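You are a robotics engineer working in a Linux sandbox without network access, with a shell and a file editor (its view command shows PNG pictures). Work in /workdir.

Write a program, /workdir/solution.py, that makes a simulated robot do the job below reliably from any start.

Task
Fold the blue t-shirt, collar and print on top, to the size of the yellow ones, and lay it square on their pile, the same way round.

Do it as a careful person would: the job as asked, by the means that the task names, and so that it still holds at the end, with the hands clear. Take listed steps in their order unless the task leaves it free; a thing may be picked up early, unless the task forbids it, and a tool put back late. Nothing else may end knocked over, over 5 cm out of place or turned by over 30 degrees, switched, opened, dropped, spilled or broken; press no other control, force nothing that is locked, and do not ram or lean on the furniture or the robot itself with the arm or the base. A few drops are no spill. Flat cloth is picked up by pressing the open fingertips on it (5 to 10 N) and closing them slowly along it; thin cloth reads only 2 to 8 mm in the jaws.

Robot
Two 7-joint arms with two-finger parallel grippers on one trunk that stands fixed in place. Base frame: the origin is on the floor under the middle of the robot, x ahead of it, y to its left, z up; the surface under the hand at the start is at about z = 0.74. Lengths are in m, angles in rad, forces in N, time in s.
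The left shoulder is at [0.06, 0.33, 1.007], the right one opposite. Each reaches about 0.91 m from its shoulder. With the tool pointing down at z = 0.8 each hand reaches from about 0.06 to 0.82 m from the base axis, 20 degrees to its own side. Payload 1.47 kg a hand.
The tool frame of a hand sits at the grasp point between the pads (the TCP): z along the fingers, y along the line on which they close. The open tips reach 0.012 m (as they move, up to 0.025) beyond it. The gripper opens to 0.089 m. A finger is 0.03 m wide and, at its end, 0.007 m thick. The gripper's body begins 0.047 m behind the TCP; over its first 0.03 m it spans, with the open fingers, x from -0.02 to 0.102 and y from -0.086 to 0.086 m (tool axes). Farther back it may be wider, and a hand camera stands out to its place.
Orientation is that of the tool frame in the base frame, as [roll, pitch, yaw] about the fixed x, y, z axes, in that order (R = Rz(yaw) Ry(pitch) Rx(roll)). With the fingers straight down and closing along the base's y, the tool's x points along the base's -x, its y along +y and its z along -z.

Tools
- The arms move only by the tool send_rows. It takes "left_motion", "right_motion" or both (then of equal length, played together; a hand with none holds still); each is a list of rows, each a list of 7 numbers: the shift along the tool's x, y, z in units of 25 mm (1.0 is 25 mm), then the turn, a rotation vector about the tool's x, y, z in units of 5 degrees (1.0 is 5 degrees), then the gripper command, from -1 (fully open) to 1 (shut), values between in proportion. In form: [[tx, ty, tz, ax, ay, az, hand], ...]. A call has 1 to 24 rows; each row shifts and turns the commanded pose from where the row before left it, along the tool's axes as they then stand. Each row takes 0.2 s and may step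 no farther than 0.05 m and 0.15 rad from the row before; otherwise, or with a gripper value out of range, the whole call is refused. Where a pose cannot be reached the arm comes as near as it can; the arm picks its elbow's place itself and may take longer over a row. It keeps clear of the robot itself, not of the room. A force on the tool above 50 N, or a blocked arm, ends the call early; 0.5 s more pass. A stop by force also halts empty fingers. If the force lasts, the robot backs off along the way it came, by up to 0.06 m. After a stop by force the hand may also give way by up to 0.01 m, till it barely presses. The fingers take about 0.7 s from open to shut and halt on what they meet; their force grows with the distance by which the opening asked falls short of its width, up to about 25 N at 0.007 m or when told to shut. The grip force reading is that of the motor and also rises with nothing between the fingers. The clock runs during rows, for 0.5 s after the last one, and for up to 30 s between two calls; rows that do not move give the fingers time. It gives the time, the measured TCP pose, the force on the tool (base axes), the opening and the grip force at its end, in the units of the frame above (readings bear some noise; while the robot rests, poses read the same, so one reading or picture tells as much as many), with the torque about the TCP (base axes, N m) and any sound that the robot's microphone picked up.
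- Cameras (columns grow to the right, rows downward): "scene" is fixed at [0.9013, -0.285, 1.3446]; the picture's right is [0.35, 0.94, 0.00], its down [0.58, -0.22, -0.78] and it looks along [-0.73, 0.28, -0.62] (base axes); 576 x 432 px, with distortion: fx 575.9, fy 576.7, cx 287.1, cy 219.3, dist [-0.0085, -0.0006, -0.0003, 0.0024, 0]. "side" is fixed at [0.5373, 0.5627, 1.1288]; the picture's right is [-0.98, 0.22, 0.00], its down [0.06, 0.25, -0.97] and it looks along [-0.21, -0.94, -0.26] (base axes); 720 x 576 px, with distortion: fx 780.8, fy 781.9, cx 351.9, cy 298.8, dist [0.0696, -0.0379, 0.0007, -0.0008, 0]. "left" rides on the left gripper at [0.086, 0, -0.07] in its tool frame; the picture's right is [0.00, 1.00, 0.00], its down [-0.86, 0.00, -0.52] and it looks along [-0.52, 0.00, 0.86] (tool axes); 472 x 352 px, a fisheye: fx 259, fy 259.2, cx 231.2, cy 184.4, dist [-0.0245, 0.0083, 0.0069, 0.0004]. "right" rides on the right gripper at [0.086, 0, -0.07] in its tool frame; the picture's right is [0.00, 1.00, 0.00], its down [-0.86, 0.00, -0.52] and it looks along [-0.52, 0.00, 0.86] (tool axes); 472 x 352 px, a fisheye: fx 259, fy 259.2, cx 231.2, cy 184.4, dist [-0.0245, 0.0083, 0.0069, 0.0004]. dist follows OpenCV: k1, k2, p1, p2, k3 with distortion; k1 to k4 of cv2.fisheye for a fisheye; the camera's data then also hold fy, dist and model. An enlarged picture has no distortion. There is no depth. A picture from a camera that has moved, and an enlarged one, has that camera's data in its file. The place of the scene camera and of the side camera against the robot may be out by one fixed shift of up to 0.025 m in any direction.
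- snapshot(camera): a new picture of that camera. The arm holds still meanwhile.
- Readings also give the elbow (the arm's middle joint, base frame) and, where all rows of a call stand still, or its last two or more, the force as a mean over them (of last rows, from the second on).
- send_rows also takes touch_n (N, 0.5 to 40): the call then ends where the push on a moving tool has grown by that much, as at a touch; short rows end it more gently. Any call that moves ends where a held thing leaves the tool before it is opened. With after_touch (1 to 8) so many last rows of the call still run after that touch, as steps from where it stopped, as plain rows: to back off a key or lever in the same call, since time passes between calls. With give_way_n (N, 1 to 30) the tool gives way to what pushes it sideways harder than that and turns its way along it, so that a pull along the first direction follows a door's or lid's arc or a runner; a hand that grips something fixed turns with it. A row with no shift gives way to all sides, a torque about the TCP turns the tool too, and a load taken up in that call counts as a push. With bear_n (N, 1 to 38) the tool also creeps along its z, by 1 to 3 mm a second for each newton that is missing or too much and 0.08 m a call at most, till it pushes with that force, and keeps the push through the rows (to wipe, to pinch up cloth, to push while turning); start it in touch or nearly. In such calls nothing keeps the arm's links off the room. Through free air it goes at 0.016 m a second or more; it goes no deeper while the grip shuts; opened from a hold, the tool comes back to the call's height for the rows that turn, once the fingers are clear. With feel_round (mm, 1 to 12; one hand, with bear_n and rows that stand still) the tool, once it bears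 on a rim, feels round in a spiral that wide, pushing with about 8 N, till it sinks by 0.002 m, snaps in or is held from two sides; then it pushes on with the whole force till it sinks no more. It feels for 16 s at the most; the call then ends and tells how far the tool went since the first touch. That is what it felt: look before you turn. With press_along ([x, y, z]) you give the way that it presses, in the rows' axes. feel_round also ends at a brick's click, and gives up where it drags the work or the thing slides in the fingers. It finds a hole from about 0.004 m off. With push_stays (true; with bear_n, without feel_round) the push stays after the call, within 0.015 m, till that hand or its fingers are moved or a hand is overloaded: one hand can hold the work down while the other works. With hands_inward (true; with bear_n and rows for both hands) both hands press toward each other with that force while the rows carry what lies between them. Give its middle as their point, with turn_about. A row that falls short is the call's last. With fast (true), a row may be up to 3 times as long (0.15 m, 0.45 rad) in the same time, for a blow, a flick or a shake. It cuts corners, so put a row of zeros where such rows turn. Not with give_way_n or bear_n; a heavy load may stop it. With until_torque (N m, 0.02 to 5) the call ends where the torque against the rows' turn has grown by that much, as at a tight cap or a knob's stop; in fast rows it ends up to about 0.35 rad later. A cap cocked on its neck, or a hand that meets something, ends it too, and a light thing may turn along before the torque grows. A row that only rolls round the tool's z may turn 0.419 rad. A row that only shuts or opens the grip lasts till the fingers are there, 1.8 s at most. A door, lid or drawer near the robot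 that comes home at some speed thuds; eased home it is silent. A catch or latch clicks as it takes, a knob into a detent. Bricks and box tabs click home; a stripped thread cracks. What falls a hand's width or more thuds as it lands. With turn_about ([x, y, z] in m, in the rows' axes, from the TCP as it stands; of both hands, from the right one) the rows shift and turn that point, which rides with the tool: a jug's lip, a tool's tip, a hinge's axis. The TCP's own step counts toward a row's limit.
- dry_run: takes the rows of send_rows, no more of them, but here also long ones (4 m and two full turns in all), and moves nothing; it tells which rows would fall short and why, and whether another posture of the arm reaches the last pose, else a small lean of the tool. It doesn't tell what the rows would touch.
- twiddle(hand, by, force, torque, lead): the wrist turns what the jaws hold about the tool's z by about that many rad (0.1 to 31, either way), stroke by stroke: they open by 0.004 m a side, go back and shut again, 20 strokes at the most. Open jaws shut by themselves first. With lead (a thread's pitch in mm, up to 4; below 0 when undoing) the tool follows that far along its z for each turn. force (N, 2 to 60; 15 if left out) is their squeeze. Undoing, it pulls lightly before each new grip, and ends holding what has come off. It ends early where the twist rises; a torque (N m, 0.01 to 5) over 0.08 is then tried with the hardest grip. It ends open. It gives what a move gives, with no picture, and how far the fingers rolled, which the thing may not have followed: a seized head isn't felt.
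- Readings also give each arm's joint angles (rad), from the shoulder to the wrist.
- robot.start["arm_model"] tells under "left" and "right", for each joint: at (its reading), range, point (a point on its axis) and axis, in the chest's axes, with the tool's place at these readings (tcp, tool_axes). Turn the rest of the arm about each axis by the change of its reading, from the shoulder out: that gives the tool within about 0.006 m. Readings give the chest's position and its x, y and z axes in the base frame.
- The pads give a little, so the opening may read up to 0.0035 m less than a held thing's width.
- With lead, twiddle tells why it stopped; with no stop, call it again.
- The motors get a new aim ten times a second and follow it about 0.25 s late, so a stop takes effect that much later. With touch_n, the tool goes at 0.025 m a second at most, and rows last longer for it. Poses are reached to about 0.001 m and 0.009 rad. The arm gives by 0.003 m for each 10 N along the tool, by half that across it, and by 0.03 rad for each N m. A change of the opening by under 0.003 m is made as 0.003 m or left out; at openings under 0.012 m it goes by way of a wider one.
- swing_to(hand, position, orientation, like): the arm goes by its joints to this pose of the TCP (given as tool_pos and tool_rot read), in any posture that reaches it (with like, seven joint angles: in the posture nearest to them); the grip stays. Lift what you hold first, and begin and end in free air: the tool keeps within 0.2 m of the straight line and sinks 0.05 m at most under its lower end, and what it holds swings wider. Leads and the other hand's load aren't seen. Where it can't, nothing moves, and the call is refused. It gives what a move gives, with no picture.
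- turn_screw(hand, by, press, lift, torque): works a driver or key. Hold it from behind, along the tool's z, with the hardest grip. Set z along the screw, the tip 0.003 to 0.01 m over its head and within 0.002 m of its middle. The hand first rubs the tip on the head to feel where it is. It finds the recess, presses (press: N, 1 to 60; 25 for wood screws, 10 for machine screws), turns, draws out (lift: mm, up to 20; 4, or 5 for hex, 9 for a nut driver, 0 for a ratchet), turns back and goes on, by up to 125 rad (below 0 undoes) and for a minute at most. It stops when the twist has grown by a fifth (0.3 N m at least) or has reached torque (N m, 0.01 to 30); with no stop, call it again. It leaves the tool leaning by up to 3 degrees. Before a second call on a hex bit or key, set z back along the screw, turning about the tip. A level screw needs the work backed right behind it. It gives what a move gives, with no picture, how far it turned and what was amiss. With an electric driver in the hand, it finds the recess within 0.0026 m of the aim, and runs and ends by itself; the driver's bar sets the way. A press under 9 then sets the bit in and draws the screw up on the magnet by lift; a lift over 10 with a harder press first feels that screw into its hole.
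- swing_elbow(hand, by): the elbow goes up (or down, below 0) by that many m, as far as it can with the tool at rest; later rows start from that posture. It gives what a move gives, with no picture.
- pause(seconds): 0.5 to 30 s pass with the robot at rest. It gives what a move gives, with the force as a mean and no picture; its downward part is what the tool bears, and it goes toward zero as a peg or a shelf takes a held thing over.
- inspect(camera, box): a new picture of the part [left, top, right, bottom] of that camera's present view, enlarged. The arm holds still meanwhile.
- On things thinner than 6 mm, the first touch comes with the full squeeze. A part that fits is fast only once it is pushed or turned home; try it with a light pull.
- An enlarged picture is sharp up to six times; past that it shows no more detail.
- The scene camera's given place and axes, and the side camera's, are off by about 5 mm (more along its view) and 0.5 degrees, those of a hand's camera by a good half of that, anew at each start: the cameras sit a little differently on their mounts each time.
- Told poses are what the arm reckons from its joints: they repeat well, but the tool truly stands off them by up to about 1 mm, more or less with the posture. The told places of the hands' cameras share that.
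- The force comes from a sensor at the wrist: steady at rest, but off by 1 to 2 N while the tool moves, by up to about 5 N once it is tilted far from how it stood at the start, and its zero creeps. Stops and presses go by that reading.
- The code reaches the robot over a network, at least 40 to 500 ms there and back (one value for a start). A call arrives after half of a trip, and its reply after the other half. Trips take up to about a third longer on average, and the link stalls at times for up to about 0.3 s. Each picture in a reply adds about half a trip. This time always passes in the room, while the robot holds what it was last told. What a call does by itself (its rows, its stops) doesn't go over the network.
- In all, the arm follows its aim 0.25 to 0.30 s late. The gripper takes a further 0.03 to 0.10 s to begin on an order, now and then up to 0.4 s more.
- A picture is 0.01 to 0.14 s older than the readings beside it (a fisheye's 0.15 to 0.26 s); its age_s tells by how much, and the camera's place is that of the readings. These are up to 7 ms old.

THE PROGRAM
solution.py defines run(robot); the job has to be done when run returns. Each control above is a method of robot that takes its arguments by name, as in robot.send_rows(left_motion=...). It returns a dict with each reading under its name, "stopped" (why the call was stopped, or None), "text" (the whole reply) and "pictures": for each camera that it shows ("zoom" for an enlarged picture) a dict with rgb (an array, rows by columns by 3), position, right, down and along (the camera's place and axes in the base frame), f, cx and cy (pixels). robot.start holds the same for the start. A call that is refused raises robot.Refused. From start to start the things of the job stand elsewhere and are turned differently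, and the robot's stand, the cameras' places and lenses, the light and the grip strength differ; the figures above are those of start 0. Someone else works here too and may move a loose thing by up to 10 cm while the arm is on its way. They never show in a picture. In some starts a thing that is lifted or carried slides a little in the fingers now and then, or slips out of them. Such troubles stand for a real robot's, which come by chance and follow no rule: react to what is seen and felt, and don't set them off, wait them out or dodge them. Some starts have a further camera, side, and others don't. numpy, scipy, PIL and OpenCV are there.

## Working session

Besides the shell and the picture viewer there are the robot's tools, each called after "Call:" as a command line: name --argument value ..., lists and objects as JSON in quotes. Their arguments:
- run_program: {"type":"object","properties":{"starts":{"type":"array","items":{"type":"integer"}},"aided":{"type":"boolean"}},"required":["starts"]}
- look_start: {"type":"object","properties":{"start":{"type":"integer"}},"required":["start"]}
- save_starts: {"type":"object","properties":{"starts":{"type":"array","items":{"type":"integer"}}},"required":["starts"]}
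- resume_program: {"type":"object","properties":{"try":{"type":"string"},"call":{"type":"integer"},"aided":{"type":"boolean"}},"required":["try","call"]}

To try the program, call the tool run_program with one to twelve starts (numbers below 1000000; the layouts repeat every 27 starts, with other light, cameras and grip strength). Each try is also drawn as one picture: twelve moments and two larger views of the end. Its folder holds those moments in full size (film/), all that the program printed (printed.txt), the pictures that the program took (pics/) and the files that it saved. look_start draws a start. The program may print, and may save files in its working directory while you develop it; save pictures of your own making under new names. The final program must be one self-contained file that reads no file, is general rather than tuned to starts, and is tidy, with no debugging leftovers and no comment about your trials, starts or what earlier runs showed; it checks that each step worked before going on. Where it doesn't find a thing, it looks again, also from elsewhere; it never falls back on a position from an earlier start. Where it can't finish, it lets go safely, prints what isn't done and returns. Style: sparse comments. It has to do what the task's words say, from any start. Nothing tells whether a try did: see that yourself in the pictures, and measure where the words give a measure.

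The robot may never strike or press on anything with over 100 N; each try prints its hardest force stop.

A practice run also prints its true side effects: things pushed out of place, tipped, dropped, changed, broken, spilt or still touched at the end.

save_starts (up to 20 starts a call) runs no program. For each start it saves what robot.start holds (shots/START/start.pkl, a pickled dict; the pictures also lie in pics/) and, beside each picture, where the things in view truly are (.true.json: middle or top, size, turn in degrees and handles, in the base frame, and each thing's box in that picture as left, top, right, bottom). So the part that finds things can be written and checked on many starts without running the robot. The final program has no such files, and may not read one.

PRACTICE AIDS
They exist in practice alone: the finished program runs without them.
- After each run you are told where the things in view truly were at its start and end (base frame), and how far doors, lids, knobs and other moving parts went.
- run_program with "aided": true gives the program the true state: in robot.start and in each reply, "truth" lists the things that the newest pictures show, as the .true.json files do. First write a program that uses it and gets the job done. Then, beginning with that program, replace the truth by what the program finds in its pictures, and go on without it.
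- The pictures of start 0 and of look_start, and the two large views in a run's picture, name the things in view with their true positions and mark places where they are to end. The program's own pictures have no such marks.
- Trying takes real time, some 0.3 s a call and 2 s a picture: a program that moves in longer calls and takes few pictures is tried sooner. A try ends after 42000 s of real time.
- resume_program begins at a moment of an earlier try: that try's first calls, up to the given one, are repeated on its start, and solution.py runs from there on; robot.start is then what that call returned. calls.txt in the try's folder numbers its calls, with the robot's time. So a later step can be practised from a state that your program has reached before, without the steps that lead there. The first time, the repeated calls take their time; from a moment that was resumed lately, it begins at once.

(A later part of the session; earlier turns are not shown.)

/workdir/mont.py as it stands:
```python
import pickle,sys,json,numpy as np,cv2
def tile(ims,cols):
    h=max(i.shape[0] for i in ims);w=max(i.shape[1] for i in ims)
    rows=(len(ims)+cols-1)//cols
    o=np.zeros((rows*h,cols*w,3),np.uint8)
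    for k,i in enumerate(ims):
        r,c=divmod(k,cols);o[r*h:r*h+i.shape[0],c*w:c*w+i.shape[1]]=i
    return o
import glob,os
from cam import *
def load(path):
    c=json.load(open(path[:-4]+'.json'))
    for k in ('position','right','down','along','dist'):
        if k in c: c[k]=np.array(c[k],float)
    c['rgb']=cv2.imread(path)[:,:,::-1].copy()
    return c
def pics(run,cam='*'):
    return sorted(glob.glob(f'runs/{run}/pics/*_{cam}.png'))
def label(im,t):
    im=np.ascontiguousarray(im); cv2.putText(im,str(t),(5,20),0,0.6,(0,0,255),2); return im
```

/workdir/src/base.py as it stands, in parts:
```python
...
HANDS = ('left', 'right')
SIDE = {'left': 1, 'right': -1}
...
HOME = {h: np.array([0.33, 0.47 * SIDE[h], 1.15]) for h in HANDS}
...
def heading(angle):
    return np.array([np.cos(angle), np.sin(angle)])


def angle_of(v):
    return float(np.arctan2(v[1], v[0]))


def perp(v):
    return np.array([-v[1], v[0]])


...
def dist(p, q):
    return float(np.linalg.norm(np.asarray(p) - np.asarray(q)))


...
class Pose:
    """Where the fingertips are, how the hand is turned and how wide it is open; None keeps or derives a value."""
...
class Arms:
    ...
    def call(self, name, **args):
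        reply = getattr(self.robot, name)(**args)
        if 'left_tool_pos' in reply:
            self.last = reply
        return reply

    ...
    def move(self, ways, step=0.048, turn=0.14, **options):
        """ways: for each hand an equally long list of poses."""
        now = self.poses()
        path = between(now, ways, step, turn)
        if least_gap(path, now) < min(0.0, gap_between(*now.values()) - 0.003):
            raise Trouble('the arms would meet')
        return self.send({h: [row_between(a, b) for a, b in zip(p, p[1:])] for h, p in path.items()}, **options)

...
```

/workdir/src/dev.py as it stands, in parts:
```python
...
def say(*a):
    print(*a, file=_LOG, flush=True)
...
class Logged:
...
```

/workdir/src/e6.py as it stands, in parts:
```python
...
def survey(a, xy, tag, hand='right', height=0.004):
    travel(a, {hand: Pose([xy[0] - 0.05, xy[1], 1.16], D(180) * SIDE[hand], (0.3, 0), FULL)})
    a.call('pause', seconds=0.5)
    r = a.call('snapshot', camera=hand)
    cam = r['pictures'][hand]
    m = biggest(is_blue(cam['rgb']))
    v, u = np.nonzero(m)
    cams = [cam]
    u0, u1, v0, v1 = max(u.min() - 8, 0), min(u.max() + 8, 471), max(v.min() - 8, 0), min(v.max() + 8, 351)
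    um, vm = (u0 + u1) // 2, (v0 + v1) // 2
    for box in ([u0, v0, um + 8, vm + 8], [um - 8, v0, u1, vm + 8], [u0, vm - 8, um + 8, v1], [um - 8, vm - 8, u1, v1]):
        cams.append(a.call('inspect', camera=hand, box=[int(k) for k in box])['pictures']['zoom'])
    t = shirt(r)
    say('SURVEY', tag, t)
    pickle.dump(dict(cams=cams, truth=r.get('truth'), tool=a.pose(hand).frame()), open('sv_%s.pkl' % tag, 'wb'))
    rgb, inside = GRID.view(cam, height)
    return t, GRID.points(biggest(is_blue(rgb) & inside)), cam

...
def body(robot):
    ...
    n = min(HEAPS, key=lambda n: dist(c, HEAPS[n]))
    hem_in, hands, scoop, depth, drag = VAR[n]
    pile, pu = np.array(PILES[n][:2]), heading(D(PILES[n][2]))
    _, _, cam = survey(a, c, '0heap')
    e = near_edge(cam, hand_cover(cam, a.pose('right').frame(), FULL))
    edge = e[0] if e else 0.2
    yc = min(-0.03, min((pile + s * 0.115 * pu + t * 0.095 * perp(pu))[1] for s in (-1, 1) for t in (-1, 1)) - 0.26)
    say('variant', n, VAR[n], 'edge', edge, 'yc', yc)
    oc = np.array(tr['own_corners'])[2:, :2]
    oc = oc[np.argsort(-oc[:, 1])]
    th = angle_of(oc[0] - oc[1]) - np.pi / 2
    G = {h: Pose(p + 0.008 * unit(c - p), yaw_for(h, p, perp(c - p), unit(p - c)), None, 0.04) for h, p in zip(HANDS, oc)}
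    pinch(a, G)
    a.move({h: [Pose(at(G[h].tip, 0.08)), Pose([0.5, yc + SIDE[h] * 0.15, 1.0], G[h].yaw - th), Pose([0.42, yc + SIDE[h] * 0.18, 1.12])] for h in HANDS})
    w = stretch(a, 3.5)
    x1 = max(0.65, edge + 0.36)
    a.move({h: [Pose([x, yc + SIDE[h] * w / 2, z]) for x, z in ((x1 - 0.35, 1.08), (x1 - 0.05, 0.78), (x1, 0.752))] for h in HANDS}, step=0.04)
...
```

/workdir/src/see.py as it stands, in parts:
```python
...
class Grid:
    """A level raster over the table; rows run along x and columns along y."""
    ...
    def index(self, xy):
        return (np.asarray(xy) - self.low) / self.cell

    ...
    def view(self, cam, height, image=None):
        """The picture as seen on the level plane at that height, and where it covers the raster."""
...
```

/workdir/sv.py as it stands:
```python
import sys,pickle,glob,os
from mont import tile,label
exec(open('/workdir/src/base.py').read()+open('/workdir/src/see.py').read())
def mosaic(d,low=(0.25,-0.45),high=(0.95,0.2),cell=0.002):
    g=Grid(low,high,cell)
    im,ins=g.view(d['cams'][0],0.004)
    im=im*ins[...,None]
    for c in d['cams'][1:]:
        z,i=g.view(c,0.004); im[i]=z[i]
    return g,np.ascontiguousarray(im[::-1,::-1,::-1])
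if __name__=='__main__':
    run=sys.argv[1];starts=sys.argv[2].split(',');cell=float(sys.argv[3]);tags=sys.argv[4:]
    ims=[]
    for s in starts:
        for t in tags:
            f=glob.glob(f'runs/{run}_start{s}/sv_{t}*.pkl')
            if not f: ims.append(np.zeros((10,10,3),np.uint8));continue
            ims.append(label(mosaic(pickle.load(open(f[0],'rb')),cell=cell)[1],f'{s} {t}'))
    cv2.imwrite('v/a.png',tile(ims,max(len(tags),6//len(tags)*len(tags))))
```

View /workdir/v/a.png

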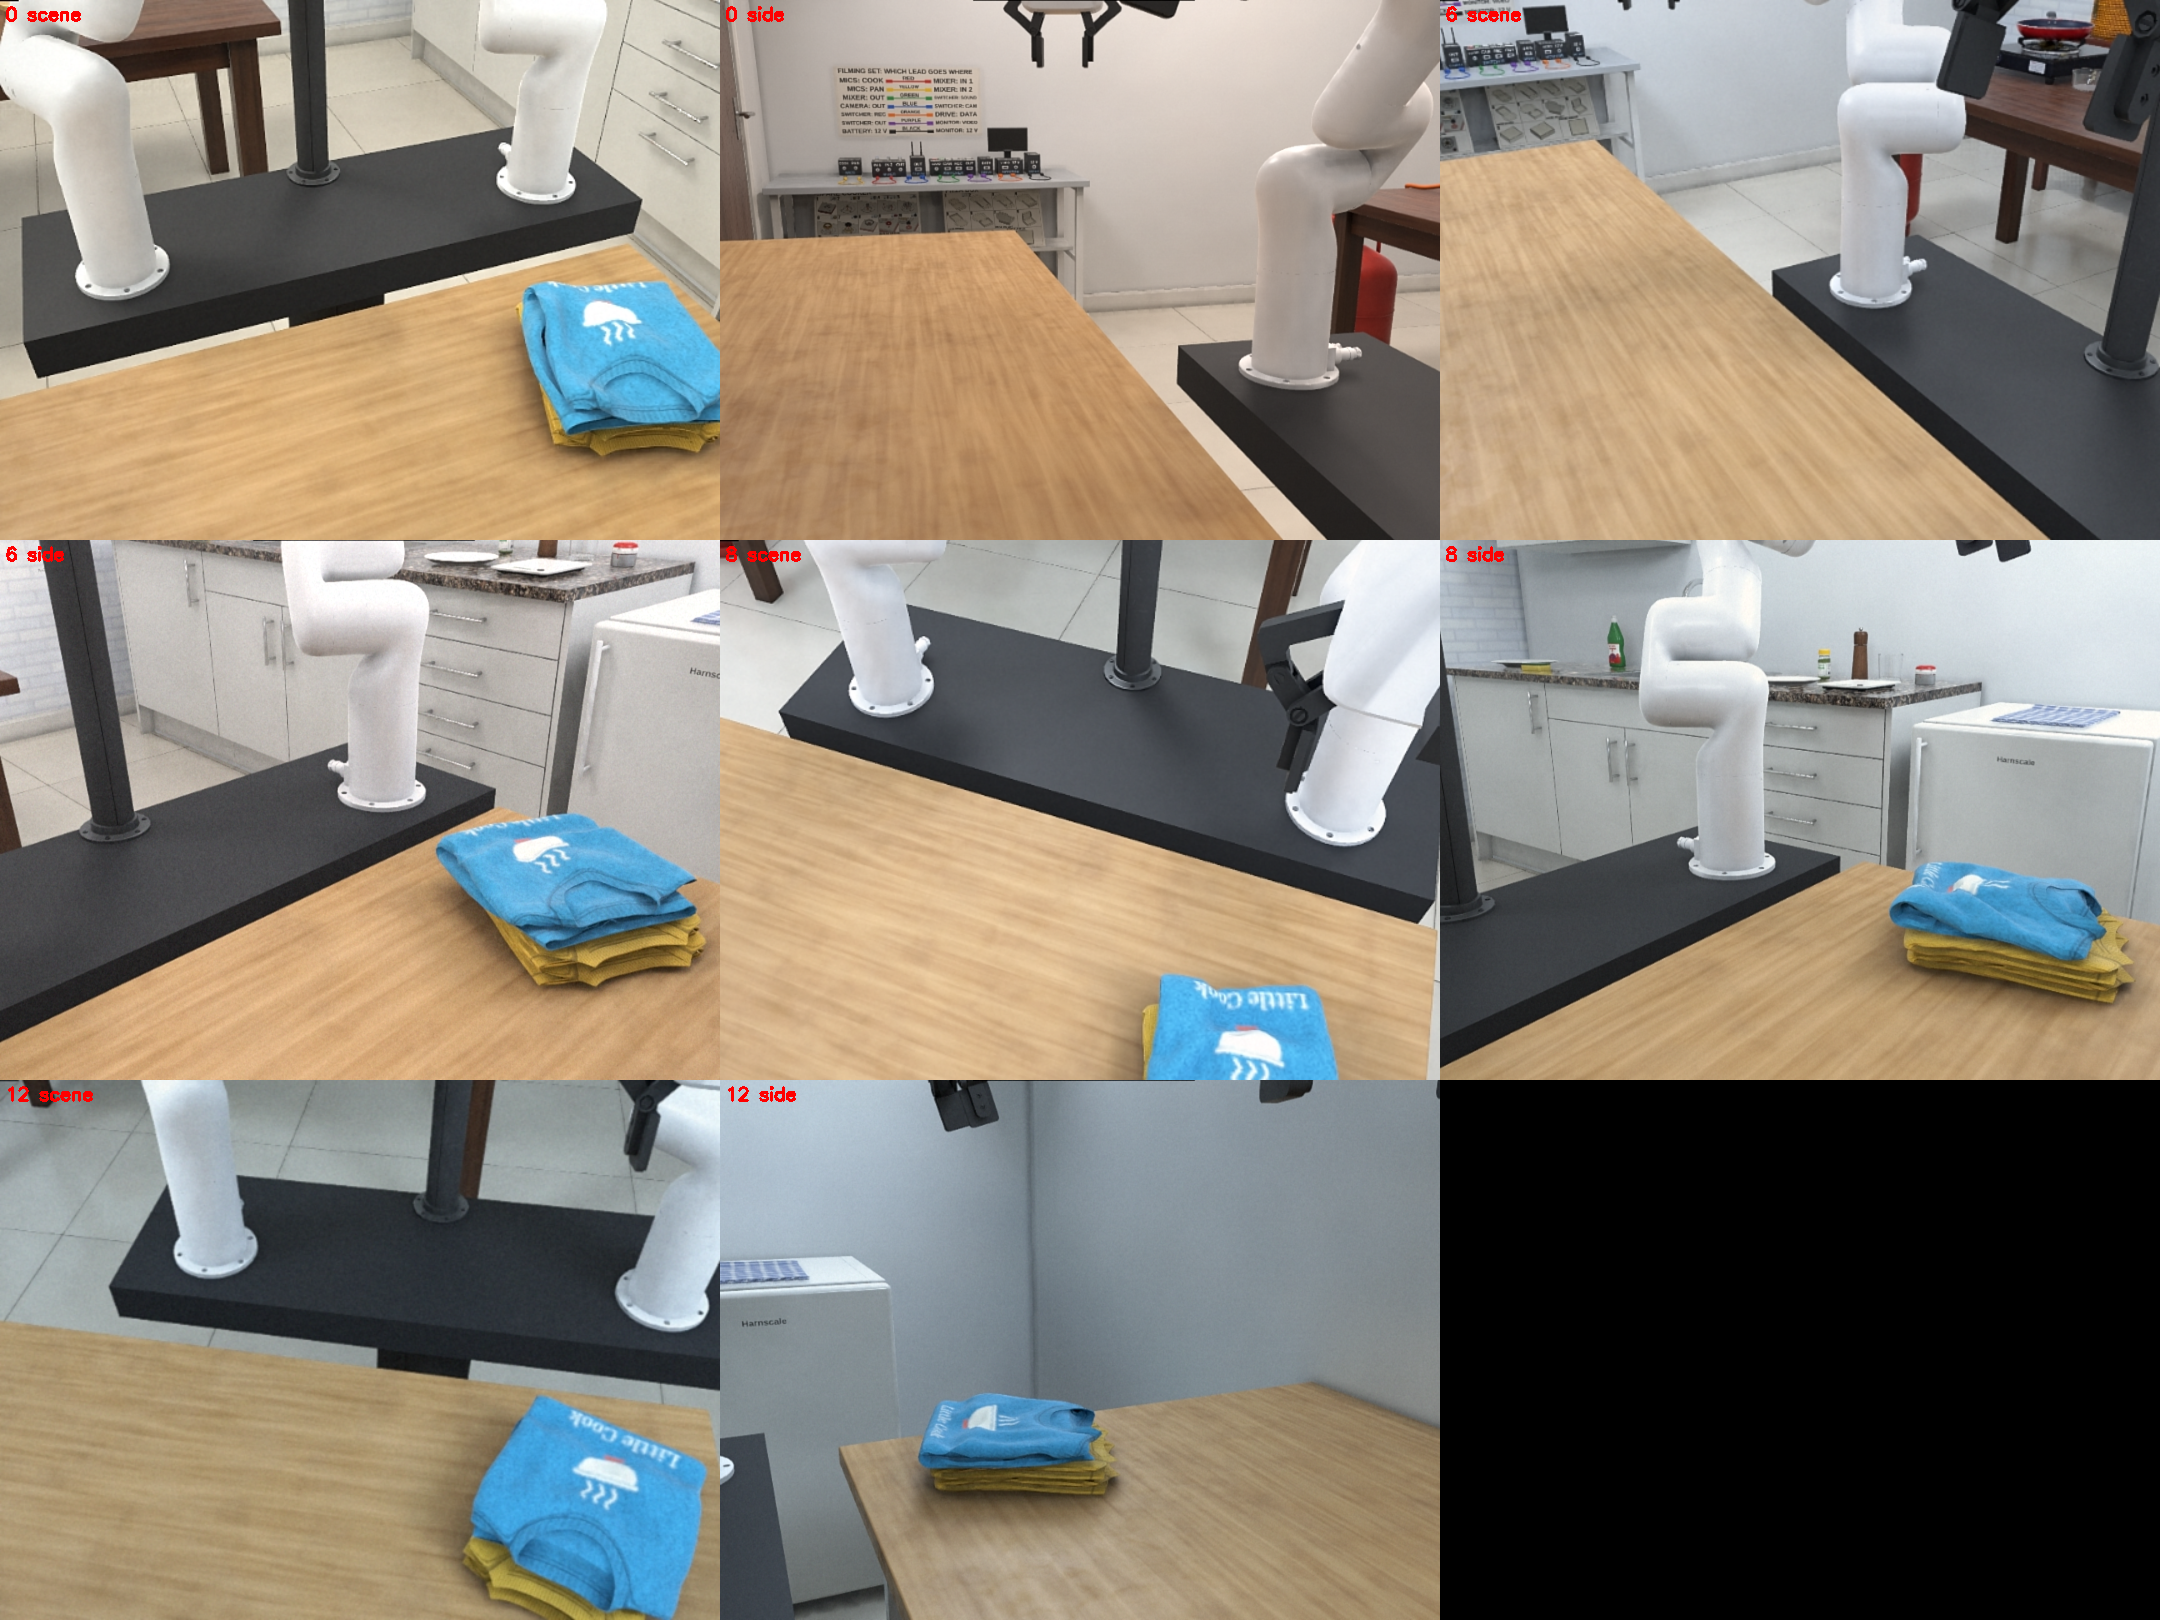

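```bash
cd /workdir; cat > /tmp/p.py <<'E'
import sys; sys.path.insert(0,'/workdir')
from sv import *
import json
ims=[]
for s in range(27):
    st=pickle.load(open(f'shots/{s}/start.pkl','rb'))
    tr=json.load(open(f'shots/{s}/pics/000_left.true.json'))['things']
    y=[t for t in tr if 'yellow' in t['name']]
    if not y: continue
    y=max(y,key=lambda t:t['centre'][2]); c=np.array(y['centre'][:2])
    g=Grid(c-0.17,c+0.17,0.001)
    im,ins=g.view(st['pictures']['left'],0.04)
    im=np.ascontiguousarray(im*ins[...,None])
    u=heading(np.radians(y['yaw']+90))
    poly=np.array([c+a*0.1145*u+b*0.0945*perp(u) for a,b in ((1,1),(1,-1),(-1,-1),(-1,1))])
    cv2.polylines(im,[np.round(g.index(poly)[:,::-1]).astype(np.int32)],True,(255,0,0),1)
    ims.append(label(im[::-1,::-1,::-1],s))
cv2.imwrite('v/a.png',tile(ims[:15],5))
E
python3 /tmp/p.py
```

```text
(no output)
```

View /workdir/v/a.png

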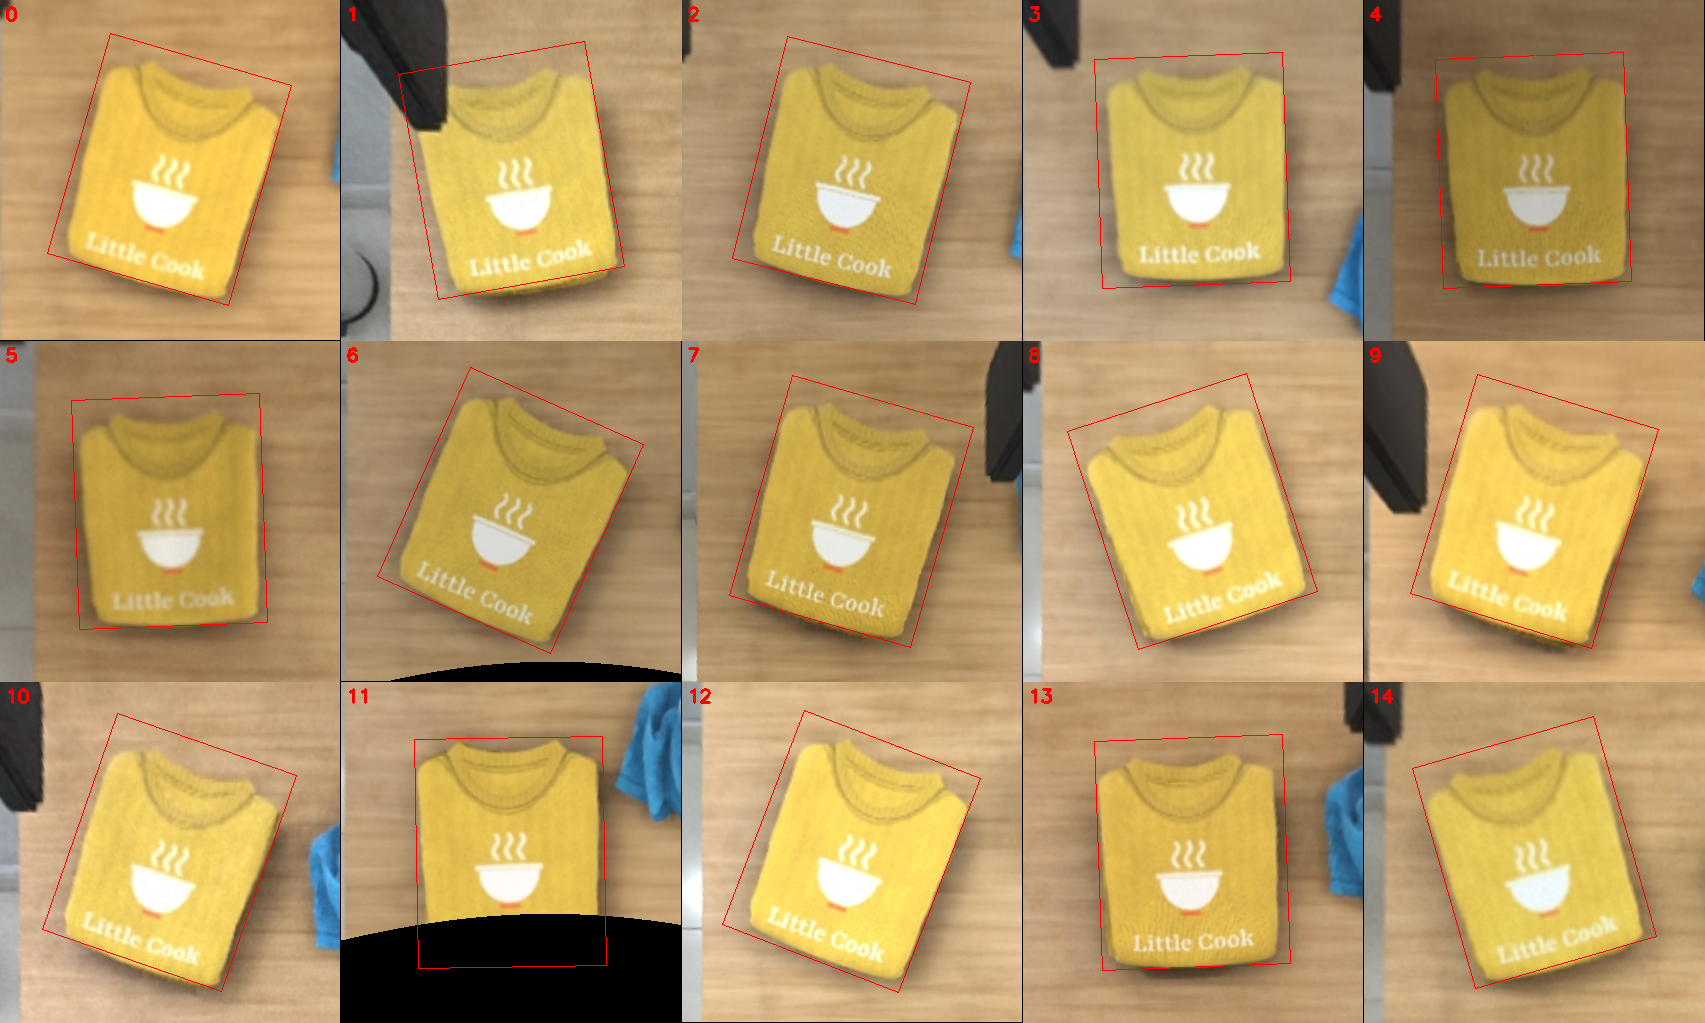

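```bash
cd /workdir; cat runs/00[4-8]_start*/log.txt | grep -oE "\[[\"'].*" | sed -E 's/[0-9]+(\.[0-9]+)?/N/g' | cut -c1-150 | sort | uniq -c | sort -rn | head -20; grep -lE "left the|slip|slid" runs/*/log.txt
```

```text
    166 ['stops so far: N, the hardest at N N']
     45 ['hardest press of base, trunk or arm so far: N N', 'stops so far: N, the hardest at N N']
     45 ["stopped in row N (right hand): the force on the tool changed by as much as was asked; the commanded pose now lies on the row's line, as far along as
     39 ["stopped in row N (left hand): the force on the tool changed by as much as was asked; the commanded pose now lies on the row's line, as far along as 
     32 ['right hand out of reach, approached as far as the arm can: row N (row N: joint N at its end (N is at the shoulder); short by N m and N rad)']
     32 ['left hand out of reach, approached as far as the arm can: row N (row N: the arm is stretched; short by N m and N rad)']
     18 ['stops so far: N, the hardest at N N', 'stopped in row N (left hand): the force on the tool passed its limit at N N (the readings are from after the 
     18 ['left hand out of reach, approached as far as the arm can: row N (row N: the arm would meet the other arm; short by N m and N rad)', 'stops so far: N
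     10 ['right hand out of reach, approached as far as the arm can: row N (row N: the arm is stretched; short by N m and N rad)']
     10 ['left hand out of reach, approached as far as the arm can: row N (row N: joint N at its end (N is at the shoulder); short by N m and N rad)']
      9 ['right hand out of reach, approached as far as the arm can: row N (row N: the arm would meet the other arm; short by N m and N rad)', 'stops so far: 
      8 ['left hand out of reach, approached as far as the arm can: row N (row N: the arm would meet the other arm; short by N m and N rad)', 'right hand out 
      8 ['left hand out of reach, approached as far as the arm can: row N (row N: the arm is stretched; short by N m and N rad)', 'stops so far: N, the hardes
      6 ['right hand out of reach, approached as far as the arm can: row N (row N: joint N, N at its end (N is at the shoulder); short by N m and N rad)']
      5 ['stops so far: N, the hardest at N N', 'stopped in row N (right hand): the force on the tool passed its limit at N N (the readings are from after the
      4 ['left hand out of reach, approached as far as the arm can: row N (row N: the arm would meet the other arm; short by N m and N rad)', 'hardest press o
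      4 ['left hand out of reach, approached as far as the arm can: row N (row N: joint N at its end (N is at the shoulder); short by N m and N rad)', 'stops 
      3 ['the left wrist leant on something, up to N N', 'hardest press of base, trunk or arm so far: N N', 'stops so far: N, the hardest at N N', 'stopped in
      3 ['stops so far: N, the hardest at N N', 'stopped in row N (left hand): the arm was blocked (hand on the other arm); the commanded pose is now the meas
      2 ['the left wrist leant on something, up to N N', 'hardest press of base, trunk or arm so far: N N', 'stops so far: N, the hardest at N N']
runs/006_start12/log.txt
runs/008_start13/log.txt
```

```bash
cd /workdir; cat > /tmp/p.py <<'E'
import sys; sys.path.insert(0,'/workdir')
from sv import *
import json
ims=[];seen=set()
for f in sorted(glob.glob('runs/00[5-8]_start*/sv_0heap.pkl')):
    s=int(f.split('start')[1].split('/')[0])
    if s in seen: continue
    seen.add(s)
    d=pickle.load(open(f,'rb'))
    t=[t for t in d['truth'] if 'blue' in t['name']][0]
    c=np.array(t['centre'][:2])
    g,im=mosaic(d,c-0.16,c+0.16,0.0008)
    im=np.ascontiguousarray(im[::-1,::-1])
    for k,p in enumerate(t['own_corners']+[t['neck']]):
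        q=g.index(p[:2])[::-1].astype(int); cv2.circle(im,tuple(q),5,[(0,0,255),(0,128,255),(0,255,0),(0,255,255),(255,0,255)][k],2)
    ims.append(label(im[::-1,::-1],s))
print(sorted(seen))
cv2.imwrite('v/a.png',tile(ims[:15],5))
for s in range(27):
    tr=json.load(open(f'shots/{s}/pics/000_left.true.json'))['things']+json.load(open(f'shots/{s}/pics/000_right.true.json'))['things']
    t=[t for t in tr if 'blue' in t['name']][0]
    oc=np.array(t['own_corners'])[:,:2];c=np.array(t['centre'][:2])
    print(s,c,'cuffs',oc[2],oc[3],'dir %.0f'%np.degrees(angle_of(oc[2]-oc[3])),'span %.3f'%dist(oc[2],oc[3]),t['top_z'],t['lies_open'])
E
python3 /tmp/p.py
```

```text
[0, 1, 2, 5, 6, 8, 9, 12, 13, 14, 21, 22, 23, 24, 25]
0 [ 0.548 -0.095] cuffs [ 0.598 -0.194] [ 0.492 -0.019] dir -59 span 0.205 0.851 0.2
1 [ 0.587 -0.058] cuffs [ 0.649 -0.149] [0.522 0.011] dir -52 span 0.204 0.851 0.21
2 [0.501 0.045] cuffs [ 0.546 -0.056] [0.45  0.125] dir -62 span 0.205 0.851 0.21
3 [ 0.47  -0.143] cuffs [ 0.497 -0.25 ] [ 0.433 -0.056] dir -72 span 0.204 0.851 0.21
4 [ 0.515 -0.133] cuffs [ 0.6   -0.204] [ 0.434 -0.085] dir -36 span 0.204 0.851 0.21
5 [ 0.529 -0.01 ] cuffs [ 0.565 -0.115] [0.486 0.074] dir -67 span 0.205 0.851 0.2
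6 [ 0.46  -0.067] cuffs [ 0.481 -0.175] [0.429 0.022] dir -75 span 0.204 0.851 0.21
7 [ 0.678 -0.233] cuffs [ 0.745 -0.321] [ 0.61  -0.168] dir -49 span 0.204 0.851 0.2
8 [ 0.483 -0.006] cuffs [ 0.539 -0.102] [0.424 0.067] dir -56 span 0.204 0.851 0.2
9 [ 0.617 -0.005] cuffs [ 0.629 -0.115] [0.593 0.086] dir -80 span 0.204 0.851 0.2
10 [ 0.574 -0.045] cuffs [ 0.643 -0.131] [0.504 0.019] dir -47 span 0.205 0.851 0.2
11 [ 0.492 -0.186] cuffs [ 0.525 -0.292] [ 0.45  -0.102] dir -68 span 0.204 0.851 0.2
12 [ 0.527 -0.113] cuffs [ 0.545 -0.222] [ 0.497 -0.023] dir -76 span 0.205 0.851 0.21
13 [ 0.573 -0.076] cuffs [ 0.641 -0.163] [ 0.504 -0.012] dir -48 span 0.204 0.851 0.2
14 [ 0.494 -0.03 ] cuffs [ 0.573 -0.106] [0.416 0.024] dir -40 span 0.204 0.851 0.21
15 [ 0.542 -0.26 ] cuffs [ 0.561 -0.368] [ 0.51 -0.17] dir -76 span 0.204 0.851 0.21
16 [ 0.556 -0.053] cuffs [ 0.641 -0.123] [ 0.474 -0.005] dir -35 span 0.204 0.851 0.21
17 [ 0.538 -0.051] cuffs [ 0.551 -0.161] [0.513 0.04 ] dir -79 span 0.205 0.851 0.2
18 [ 0.501 -0.103] cuffs [ 0.554 -0.2  ] [ 0.443 -0.028] dir -57 span 0.205 0.851 0.21
19 [0.42  0.319] cuffs [0.482 0.228] [0.355 0.387] dir -51 span 0.203 0.851 0.2
20 [0.644 0.162] cuffs [0.669 0.055] [0.609 0.25 ] dir -73 span 0.204 0.851 0.21
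21 [0.528 0.14 ] cuffs [0.599 0.055] [0.457 0.202] dir -46 span 0.204 0.851 0.21
22 [0.437 0.064] cuffs [ 0.5   -0.026] [0.371 0.132] dir -51 span 0.204 0.851 0.21
23 [0.533 0.027] cuffs [ 0.616 -0.045] [0.453 0.077] dir -37 span 0.204 0.851 0.21
24 [ 0.631 -0.028] cuffs [ 0.665 -0.133] [0.589 0.056] dir -68 span 0.204 0.851 0.2
25 [ 0.604 -0.038] cuffs [ 0.642 -0.141] [0.558 0.045] dir -66 span 0.204 0.851 0.2
26 [ 0.654 -0.04 ] cuffs [ 0.664 -0.15 ] [0.631 0.052] dir -81 span 0.205 0.851 0.21
```

View /workdir/v/a.png

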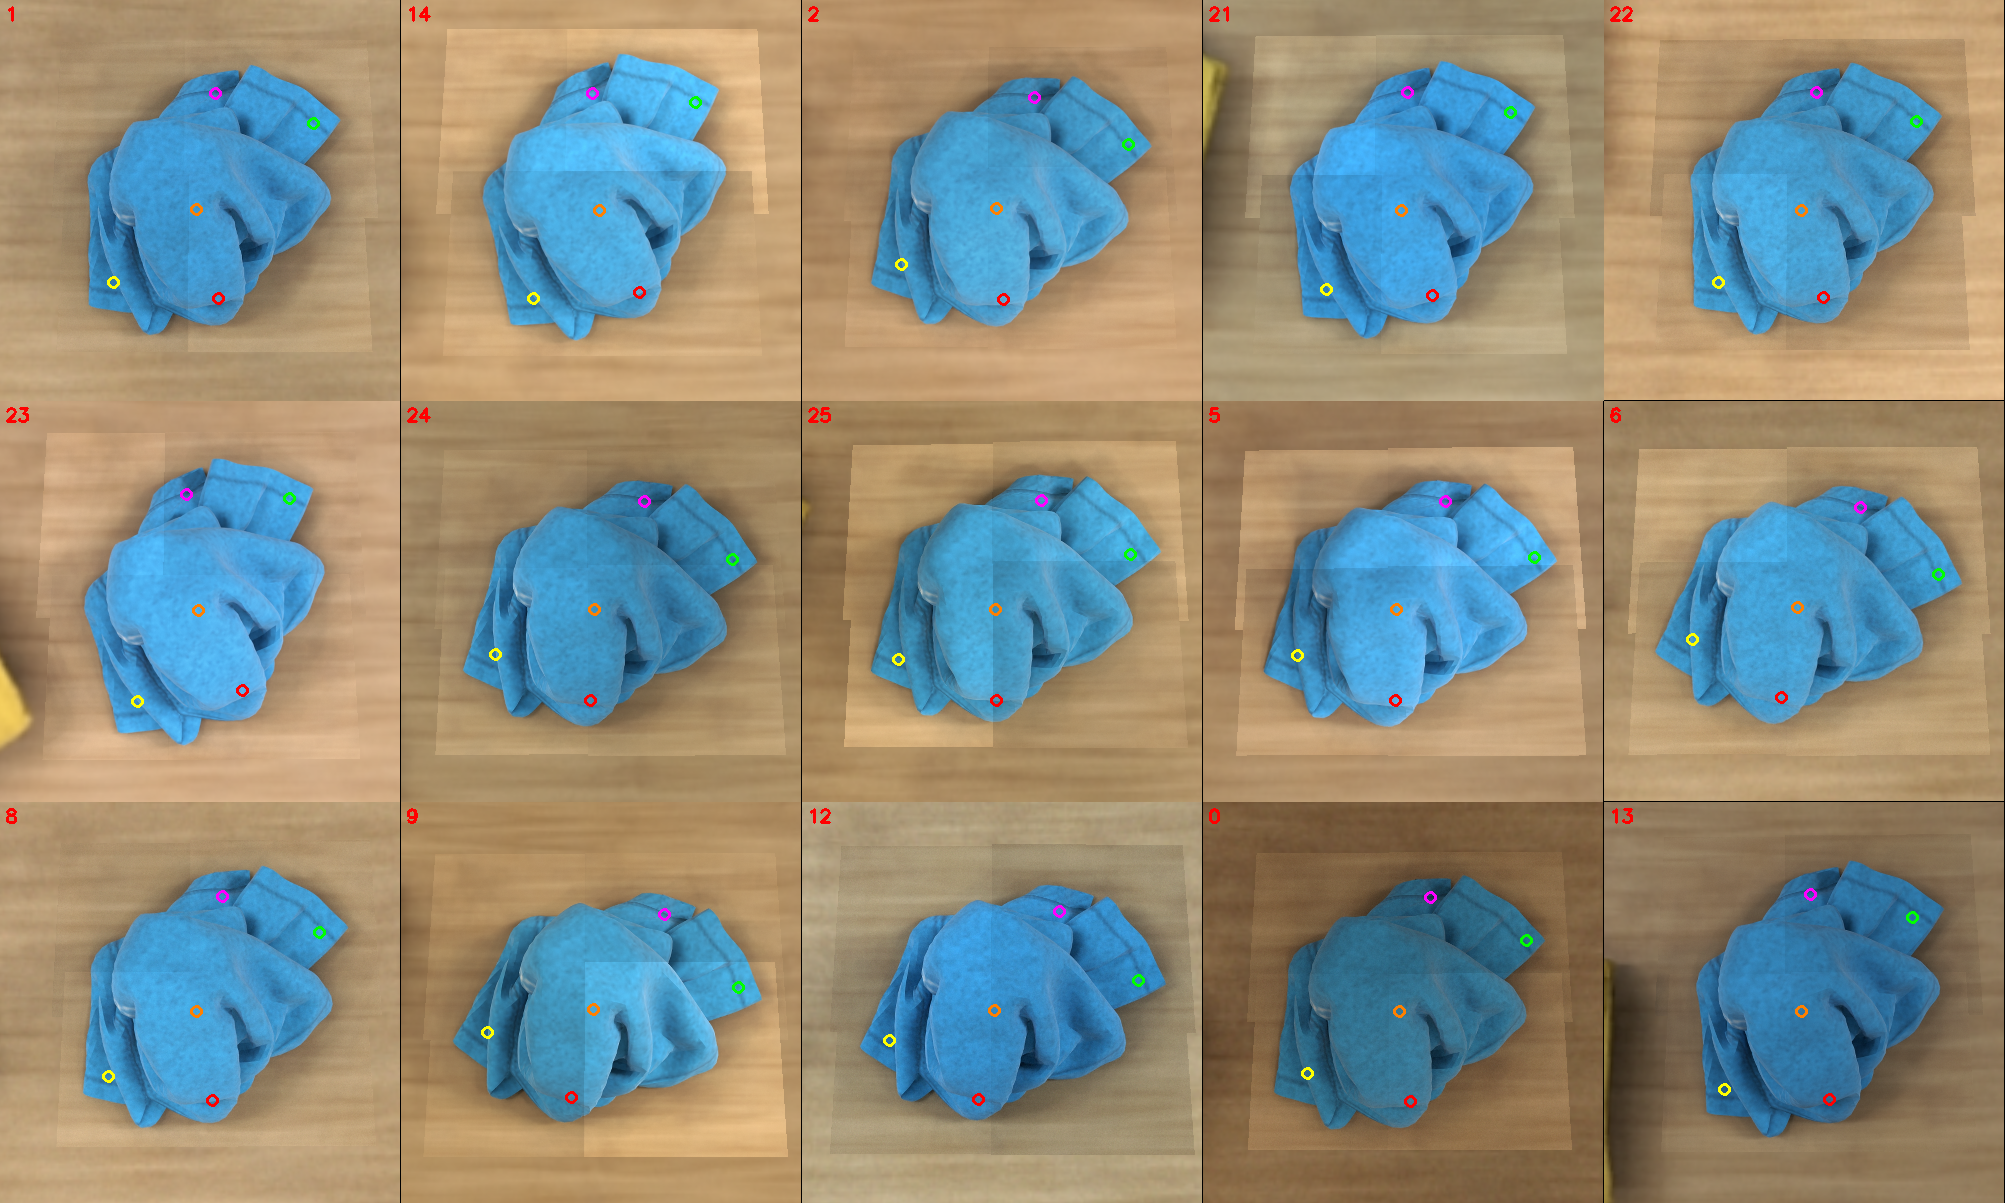

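```bash
cd /workdir; grep -nE -B3 -A4 "left the|slip|slid" runs/006_start12/log.txt runs/008_start13/log.txt | grep -v SURVEY | cut -c1-620
```

```text
runs/006_start12/log.txt-58- 72 send_[19] t=152.2 real=4 L 0.363 -0.070 0.782 w0.0396 F[0.2, 0.0, -0.2] | R 0.346 -0.210 0.783 w0.0396 F[0.0, 0.3, 0.7] 
runs/006_start12/log.txt-59- 73 send_[5] t=155.6 real=31 L 0.364 -0.074 0.768 w0.0000 F[0.3, 1.5, 6.2] | R 0.347 -0.208 0.768 w0.0000 F[-0.7, 0.1, 5.9] 
runs/006_start12/log.txt-60-PINCH {'left': (array([ 0.36152756, -0.07320414]), 1.615452609160939), 'right': (array([ 0.34547612, -0.20605314]), -4.667732698018647)} [0.0, 0.0] gap 0.002391146212342536 [[0.1171, 0.1701, 1.252], [0.1401, -0.614, 1.049]]
runs/006_start12/log.txt:61: 74 send_[24] t=156.8 real=16 L 0.368 -0.068 0.826 w0.0000 F[0.2, 0.0, -0.4] | R 0.353 -0.210 0.829 w0.0000 F[0.3, 0.1, 0.6] ['stopped in row 3 (left hand): the held thing left the tool; the commanded pose is now the measured one']
runs/006_start12/log.txt-62- 77 send_[14] t=162.0 real=4 L 0.386 0.294 0.987 w0.0000 F[-0.3, -0.3, -0.4] | R 0.314 0.172 0.987 w0.0000 F[-0.2, 0.5, 0.8] 
runs/006_start12/log.txt-63- 80 send_[10] t=165.5 real=2 L 0.578 0.221 0.836 w0.0000 F[-0.3, -0.1, -0.3] | R 0.508 0.098 0.836 w0.0000 F[-0.7, 0.4, 0.3] 
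runs/006_start12/log.txt-64- 81 send_[7] t=168.5 real=2 L 0.577 0.221 0.955 w0.0404 F[0.0, 0.0, -0.3] | R 0.505 0.100 0.955 w0.0400 F[0.4, 0.4, 0.7] 
runs/006_start12/log.txt-65- 82 send_[24] t=174.3 real=4 L 0.466 0.203 1.160 w0.0688 F[0.1, -0.2, 0.4] | R 0.328 -0.469 1.175 w0.0888 F[0.0, 0.3, 0.5] 
--
runs/008_start13/log.txt-76-103 send_[24] t=196.2 real=60 L 0.568 -0.150 0.798 w0.0075 F[6.7, -27.6, 0.3] | R 0.566 -0.253 0.792 w0.0071 F[-5.8, 26.7, 4.1] ['right hand out of reach, approached as far as the arm can: row 10 (row 10: joint 5, 7 at its end (1 is at the shoulder); short by 0.002 m and 0.07 rad)']
runs/008_start13/log.txt-77-104 send_[21] t=197.0 real=15 L 0.573 -0.149 0.817 w0.0071 F[5.3, -26.5, -4.5] | R 0.566 -0.253 0.795 w0.0071 F[-4.2, 26.4, 7.0] ['right hand out of reach, approached as far as the arm can: row 1 (row 1: joint 5, 7 at its end (1 is at the shoulder); short by 0.023 m and 0.052 rad)']
runs/008_start13/log.txt-78-107 send_[24] t=197.9 real=16 L 0.573 -0.133 0.827 w0.0071 F[4.5, -31.7, -6.6] | R 0.566 -0.246 0.797 w0.0071 F[-4.0, 32.5, 8.4] ['right hand out of reach, approached as far as the arm can: row 1 (row 1: joint 5, 7 at its end (1 is at the shoulder); short by 0.021 m and 0.105 rad)']
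runs/008_start13/log.txt:79:108 send_[8] t=199.2 real=22 L 0.558 -0.108 0.768 w0.0000 F[-0.5, 0.6, -0.8] | R 0.605 -0.310 0.783 w0.0071 F[-0.5, 1.5, 7.5] ['stopped in row 4 (left hand): the held thing left the tool; the commanded pose is now the measured one']
runs/008_start13/log.txt-80-111 send_[10] t=202.0 real=25 L 0.504 -0.110 0.891 w0.0401 F[0.4, 1.1, 0.9] | R 0.549 -0.310 0.900 w0.0405 F[-0.3, -0.2, 0.3] 
runs/008_start13/log.txt-81-112 send_[19] t=206.6 real=3 L 0.453 0.164 1.184 w0.0887 F[0.2, 0.0, 0.6] | R 0.342 -0.465 1.159 w0.0405 F[0.1, -0.6, 0.3] ['right hand out of reach, approached as far as the arm can: row 19 (row 19: joint 5, 6 at its end (1 is at the shoulder); short by 0.02 m and 0.0 rad)']
runs/008_start13/log.txt-82-113 pause[0] t=207.6 real=1 L 0.453 0.164 1.184 w0.0887 F[0.4, 0.0, 0.7] | R 0.342 -0.465 1.159 w0.0405 F[-0.1, -0.5, 0.3] 
```

```bash
cd /workdir; grep -h "joint 1\|joint [0-9]" runs/00[6-8]_start*/log.txt | cut -c1-420 | awk 'NR%6==0' | head -12; python3 - <<'E'
import pickle
st=pickle.load(open('/workdir/shots/0/start.pkl','rb'))
print(st.keys())
m=st['arm_model']
print(m.keys())
for j in m['left']['joints'] if 'joints' in m['left'] else [m['left']]: print(j)
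print({k:v for k,v in m['left'].items() if k!='joints'})
print(st['text'][:1500])
E
```

```text
 46 send_[9] t=102.1 real=18 L 0.331 0.470 1.175 w0.0887 F[0.0, -0.2, 0.0] | R 0.764 -0.214 0.810 w0.0000 F[0.6, -0.4, -0.4] ['right hand out of reach, approached as far as the arm can: row 6 (row 6: joint 1 at its end (1 is at the shoulder); short by 0.012 m and 0.035 rad)']
 45 send_[9] t=95.7 real=6 L 0.329 0.470 1.174 w0.0887 F[-0.1, 0.0, 0.0] | R 0.722 -0.186 0.809 w0.0000 F[0.0, -1.2, -0.5] ['right hand out of reach, approached as far as the arm can: row 6 (row 6: joint 1 at its end (1 is at the shoulder); short by 0.004 m and 0.017 rad)']
 45 send_[7] t=95.1 real=7 L 0.329 0.470 1.172 w0.0883 F[-0.2, -0.1, 0.0] | R 0.750 -0.107 0.847 w0.0300 F[0.0, 0.4, 0.3] ['right hand out of reach, approached as far as the arm can: row 6 (row 6: joint 1 at its end (1 is at the shoulder); short by 0.011 m and 0.0 rad)']
 41 send_[7] t=94.5 real=30 L 0.329 0.469 1.176 w0.0888 F[-0.1, -0.1, 0.2] | R 0.437 -0.039 0.777 w0.0396 F[1.1, -0.5, -0.8] ['right hand out of reach, approached as far as the arm can: row 4 (row 4: joint 1 at its end (1 is at the shoulder); short by 0.006 m and 0.0 rad)']
 47 send_[13] t=102.7 real=1 L 0.331 0.472 1.174 w0.0888 F[0.0, 0.2, -0.3] | R 0.755 -0.204 0.859 w0.0300 F[0.1, 0.4, -0.4] ['right hand out of reach, approached as far as the arm can: row 1 (row 1: joint 1 at its end (1 is at the shoulder); short by 0.022 m and 0.0 rad)']
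 75 send_[22] t=169.1 real=25 L 0.528 -0.074 0.931 w0.0024 F[0.7, 0.0, -0.3] | R 0.331 -0.468 1.174 w0.0885 F[-0.1, 0.5, 0.3] ['left hand out of reach, approached as far as the arm can: row 10 (row 10: joint 1 at its end (1 is at the shoulder); short by 0.01 m and 0.0 rad)']
102 send_[22] t=240.5 real=1 L 0.338 0.306 0.863 w0.0501 F[-1.0, 0.0, -0.5] | R 0.331 -0.471 1.176 w0.0888 F[0.3, 0.0, 0.0] ['left hand out of reach, approached as far as the arm can: row 1 (row 1: joint 1, 5 at its end (1 is at the shoulder); short by 0.012 m and 0.122 rad)']
 91 send_[24] t=168.8 real=103 L 0.684 -0.018 0.956 w0.0076 F[-1.2, -2.8, -0.4] | R 0.684 -0.167 0.947 w0.0084 F[0.2, 0.8, 0.1] ['right hand out of reach, approached as far as the arm can: row 8 (row 8: joint 1 at its end (1 is at the shoulder); short by 0.01 m and 0.017 rad)']
dict_keys(['stopped', 'text', 'clock', 'left_tool_pos', 'left_tool_rot', 'left_contact_force', 'left_ft_torque', 'left_width', 'left_grip_force', 'left_joint angles', 'left_elbow', 'right_tool_pos', 'right_tool_rot', 'right_contact_force', 'right_ft_torque', 'right_width', 'right_grip_force', 'right_joint angles', 'right_elbow', 'chest position', 'chest axes', 'pictures', 'arm_model'])
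dict_keys(['left', 'right'])
{'at': [1.0568, -0.35744, -0.37123, 2.00852, -0.12811, 1.46869, -2.42025], 'range': [[-3.05433, 3.05433], [-2.02458, 2.05949], [-3.05433, 3.05433], [-0.05236, 3.15905], [-3.05433, 3.05433], [-1.65806, 3.10669], [-3.05433, 3.05433]], 'point': [[0.06, 0.33, 0.0], [0.06, 0.33, 0.0], [0.0096, 0.4193, 0.2745], [0.0487, 0.3887, 0.2916], [0.3172, 0.1663, 0.3332], [0.3172, 0.1663, 0.3332], [0.3744, 0.1162, 0.2362]], 'axis': [[0.0, 0.0, -1.0], [0.8708, 0.4916, 0.0], [0.172, -0.3047, -0.9368], [0.6444, 0.7541, -0.1269], [-0.7478, 0.6561, 0.1018], [0.6596, 0.7517, 0.0002], [-0.0002, -0.0001, 1.0]], 'slides': [False, False, False, False, False, False, False], 'tcp': [0.3744, 0.1162, 0.0864], 'tool_axes': [[-1.0, -0.0012, -0.0002], [-0.0012, 1.0, 0.0001], [0.0002, 0.0001, -1.0]]}
{'at': [1.0568, -0.35744, -0.37123, 2.00852, -0.12811, 1.46869, -2.42025], 'range': [[-3.05433, 3.05433], [-2.02458, 2.05949], [-3.05433, 3.05433], [-0.05236, 3.15905], [-3.05433, 3.05433], [-1.65806, 3.10669], [-3.05433, 3.05433]], 'point': [[0.06, 0.33, 0.0], [0.06, 0.33, 0.0], [0.0096, 0.4193, 0.2745], [0.0487, 0.3887, 0.2916], [0.3172, 0.1663, 0.3332], [0.3172, 0.1663, 0.3332], [0.3744, 0.1162, 0.2362]], 'axis': [[0.0, 0.0, -1.0], [0.8708, 0.4916, 0.0], [0.172, -0.3047, -0.9368], [0.6444, 0.7541, -0.1269], [-0.7478, 0.6561, 0.1018], [0.6596, 0.7517, 0.0002], [-0.0002, -0.0001, 1.0]], 'slides': [False, False, False, False, False, False, False], 'tcp': [0.3744, 0.1162, 0.0864], 'tool_axes': [[-1.0, -0.0012, -0.0002], [-0.0012, 1.0, 0.0001], [0.0002, 0.0001, -1.0]]}
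clock: 0.0
left_tool_pos: [0.3746, 0.1161, 1.0932]
left_tool_rot: [-3.142, 0.0, -3.14]
left_contact_force: [0.0, 0.0, 0.0]
left_ft_torque: [0.0, 0.0, 0.0]
left_width: 0.0887
left_grip_force: 0.0
left_joint angles: [1.058, -0.358, -0.372, 2.009, -0.127, 1.47, -2.421]
left_elbow: [0.0491, 0.389, 1.2988]
right_tool_pos: [0.3869, -0.2543, 1.1125]
right_tool_rot: [-3.141, 0.001, -3.141]
right_contact_force: [0.0, 0.0, 0.0]
right_ft_torque: [0.0, 0.0, 0.0]
right_width: 0.0887
right_grip_force: 0.0
right_joint angles: [1.319, -0.712, -0.702, 2.044, -0.438, 1.67, -2.436]
right_elbow: [0.0529, -0.495, 1.2553]
chest position: [-0.0002, -0.0001, 1.0069]
chest axes: [[1.0, 0.0004, 0.0], [-0.0004, 1.0, 0.0], [0.0, 0.0, 1.0]]
```

```bash
cd /workdir; python3 - <<'E'
import pickle
st=pickle.load(open('/workdir/shots/0/start.pkl','rb'))
print(st['arm_model']['right'])
E
cat > src/k1.py <<'E'

D = np.radians
def run(robot):
    try:
        body(Logged(robot))
    except Exception:
        say(traceback.format_exc()); print(traceback.format_exc()[-300:])
def rep(a, tag):
    for h in HANDS:
        say('   Q', tag, h, np.round(a.last[h + '_joint angles'], 2), np.round(a.last[h + '_elbow'], 2), 'short' if a.last.get('stopped') or 'out of reach' in a.last['text'] else '')
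def body(robot):
    a = Arms(robot)
    for family in ('A', 'B'):
        a.move({h: [Pose([0.5, 0.33 * SIDE[h], 1.1], SIDE[h] * D(180))] for h in HANDS})
        rep(a, family + ' before')
        if family == 'B':
            for h in HANDS:
                q = np.array(a.last[h + '_joint angles'])
                q[0] -= np.pi; q[1] *= -1; q[2] += np.pi
                r = a.call('swing_to', hand=h, position=a.last[h + '_tool_pos'], orientation=a.last[h + '_tool_rot'], like=[float(v) for v in q])
                rep(a, 'swung')
        for name, x, y, z, yaw, half in (('hang', .27, -.2, 1.2, 90, .16), ('laid', .72, -.2, .93, 135, .16), ('sh', .35, -.2, .93, 250, .068), ('half', .7, -.2, .93, 250, .068), ('edge', .55, -.2, .93, 270, .068),
                                     ('far0', .6, .14, 1.04, 254, .068), ('near0', .37, .2, .93, 254, .068), ('far22', .66, .33, 1.04, 274, .068), ('near22', .44, .32, .93, 274, .068), ('far21', .67, .36, 1.04, 259, .068), ('back', .45, 0, 1.1, 270, .1)):
            try:
                a.move({h: [Pose([x, y + SIDE[h] * half, z], D(yaw) if h == 'left' else (-D(yaw) if yaw < 251 else D(yaw - 540)), (0, -0.22 * SIDE[h] * (half < 0.1)), 0.0)] for h in HANDS})
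            except Trouble as e:
                say('trouble', name, e)
            rep(a, family + name)
        a.move({h: [Pose(HOME[h], SIDE[h] * D(180))] for h in HANDS})
        rep(a, family + 'home')
E
cat src/base.py src/see.py src/act.py src/dev.py src/k1.py > solution.py
```

```text
{'at': [1.31947, -0.71262, -0.70162, 2.04326, -0.43878, 1.66976, -2.43718], 'range': [[-3.05433, 3.05433], [-2.02458, 2.05949], [-3.05433, 3.05433], [-0.05236, 3.15905], [-3.05433, 3.05433], [-1.65806, 3.10669], [-3.05433, 3.05433]], 'point': [[0.06, -0.33, 0.0], [0.06, -0.33, 0.0], [0.0124, -0.5155, 0.2217], [0.0527, -0.4946, 0.2479], [0.3285, -0.3037, 0.3521], [0.3285, -0.3037, 0.3521], [0.3866, -0.2545, 0.2553]], 'axis': [[0.0, 0.0, 1.0], [-0.9686, 0.2487, 0.0], [-0.1626, -0.6332, 0.7567], [-0.6184, 0.663, 0.4219], [0.7587, 0.6437, 0.1004], [-0.6469, 0.7626, -0.0008], [0.0018, 0.0004, -1.0]], 'slides': [False, False, False, False, False, False, False], 'tcp': [0.3868, -0.2545, 0.1055], 'tool_axes': [[-1.0, 0.0009, -0.0018], [0.0009, 1.0, 0.0004], [0.0018, 0.0004, -1.0]]}
```

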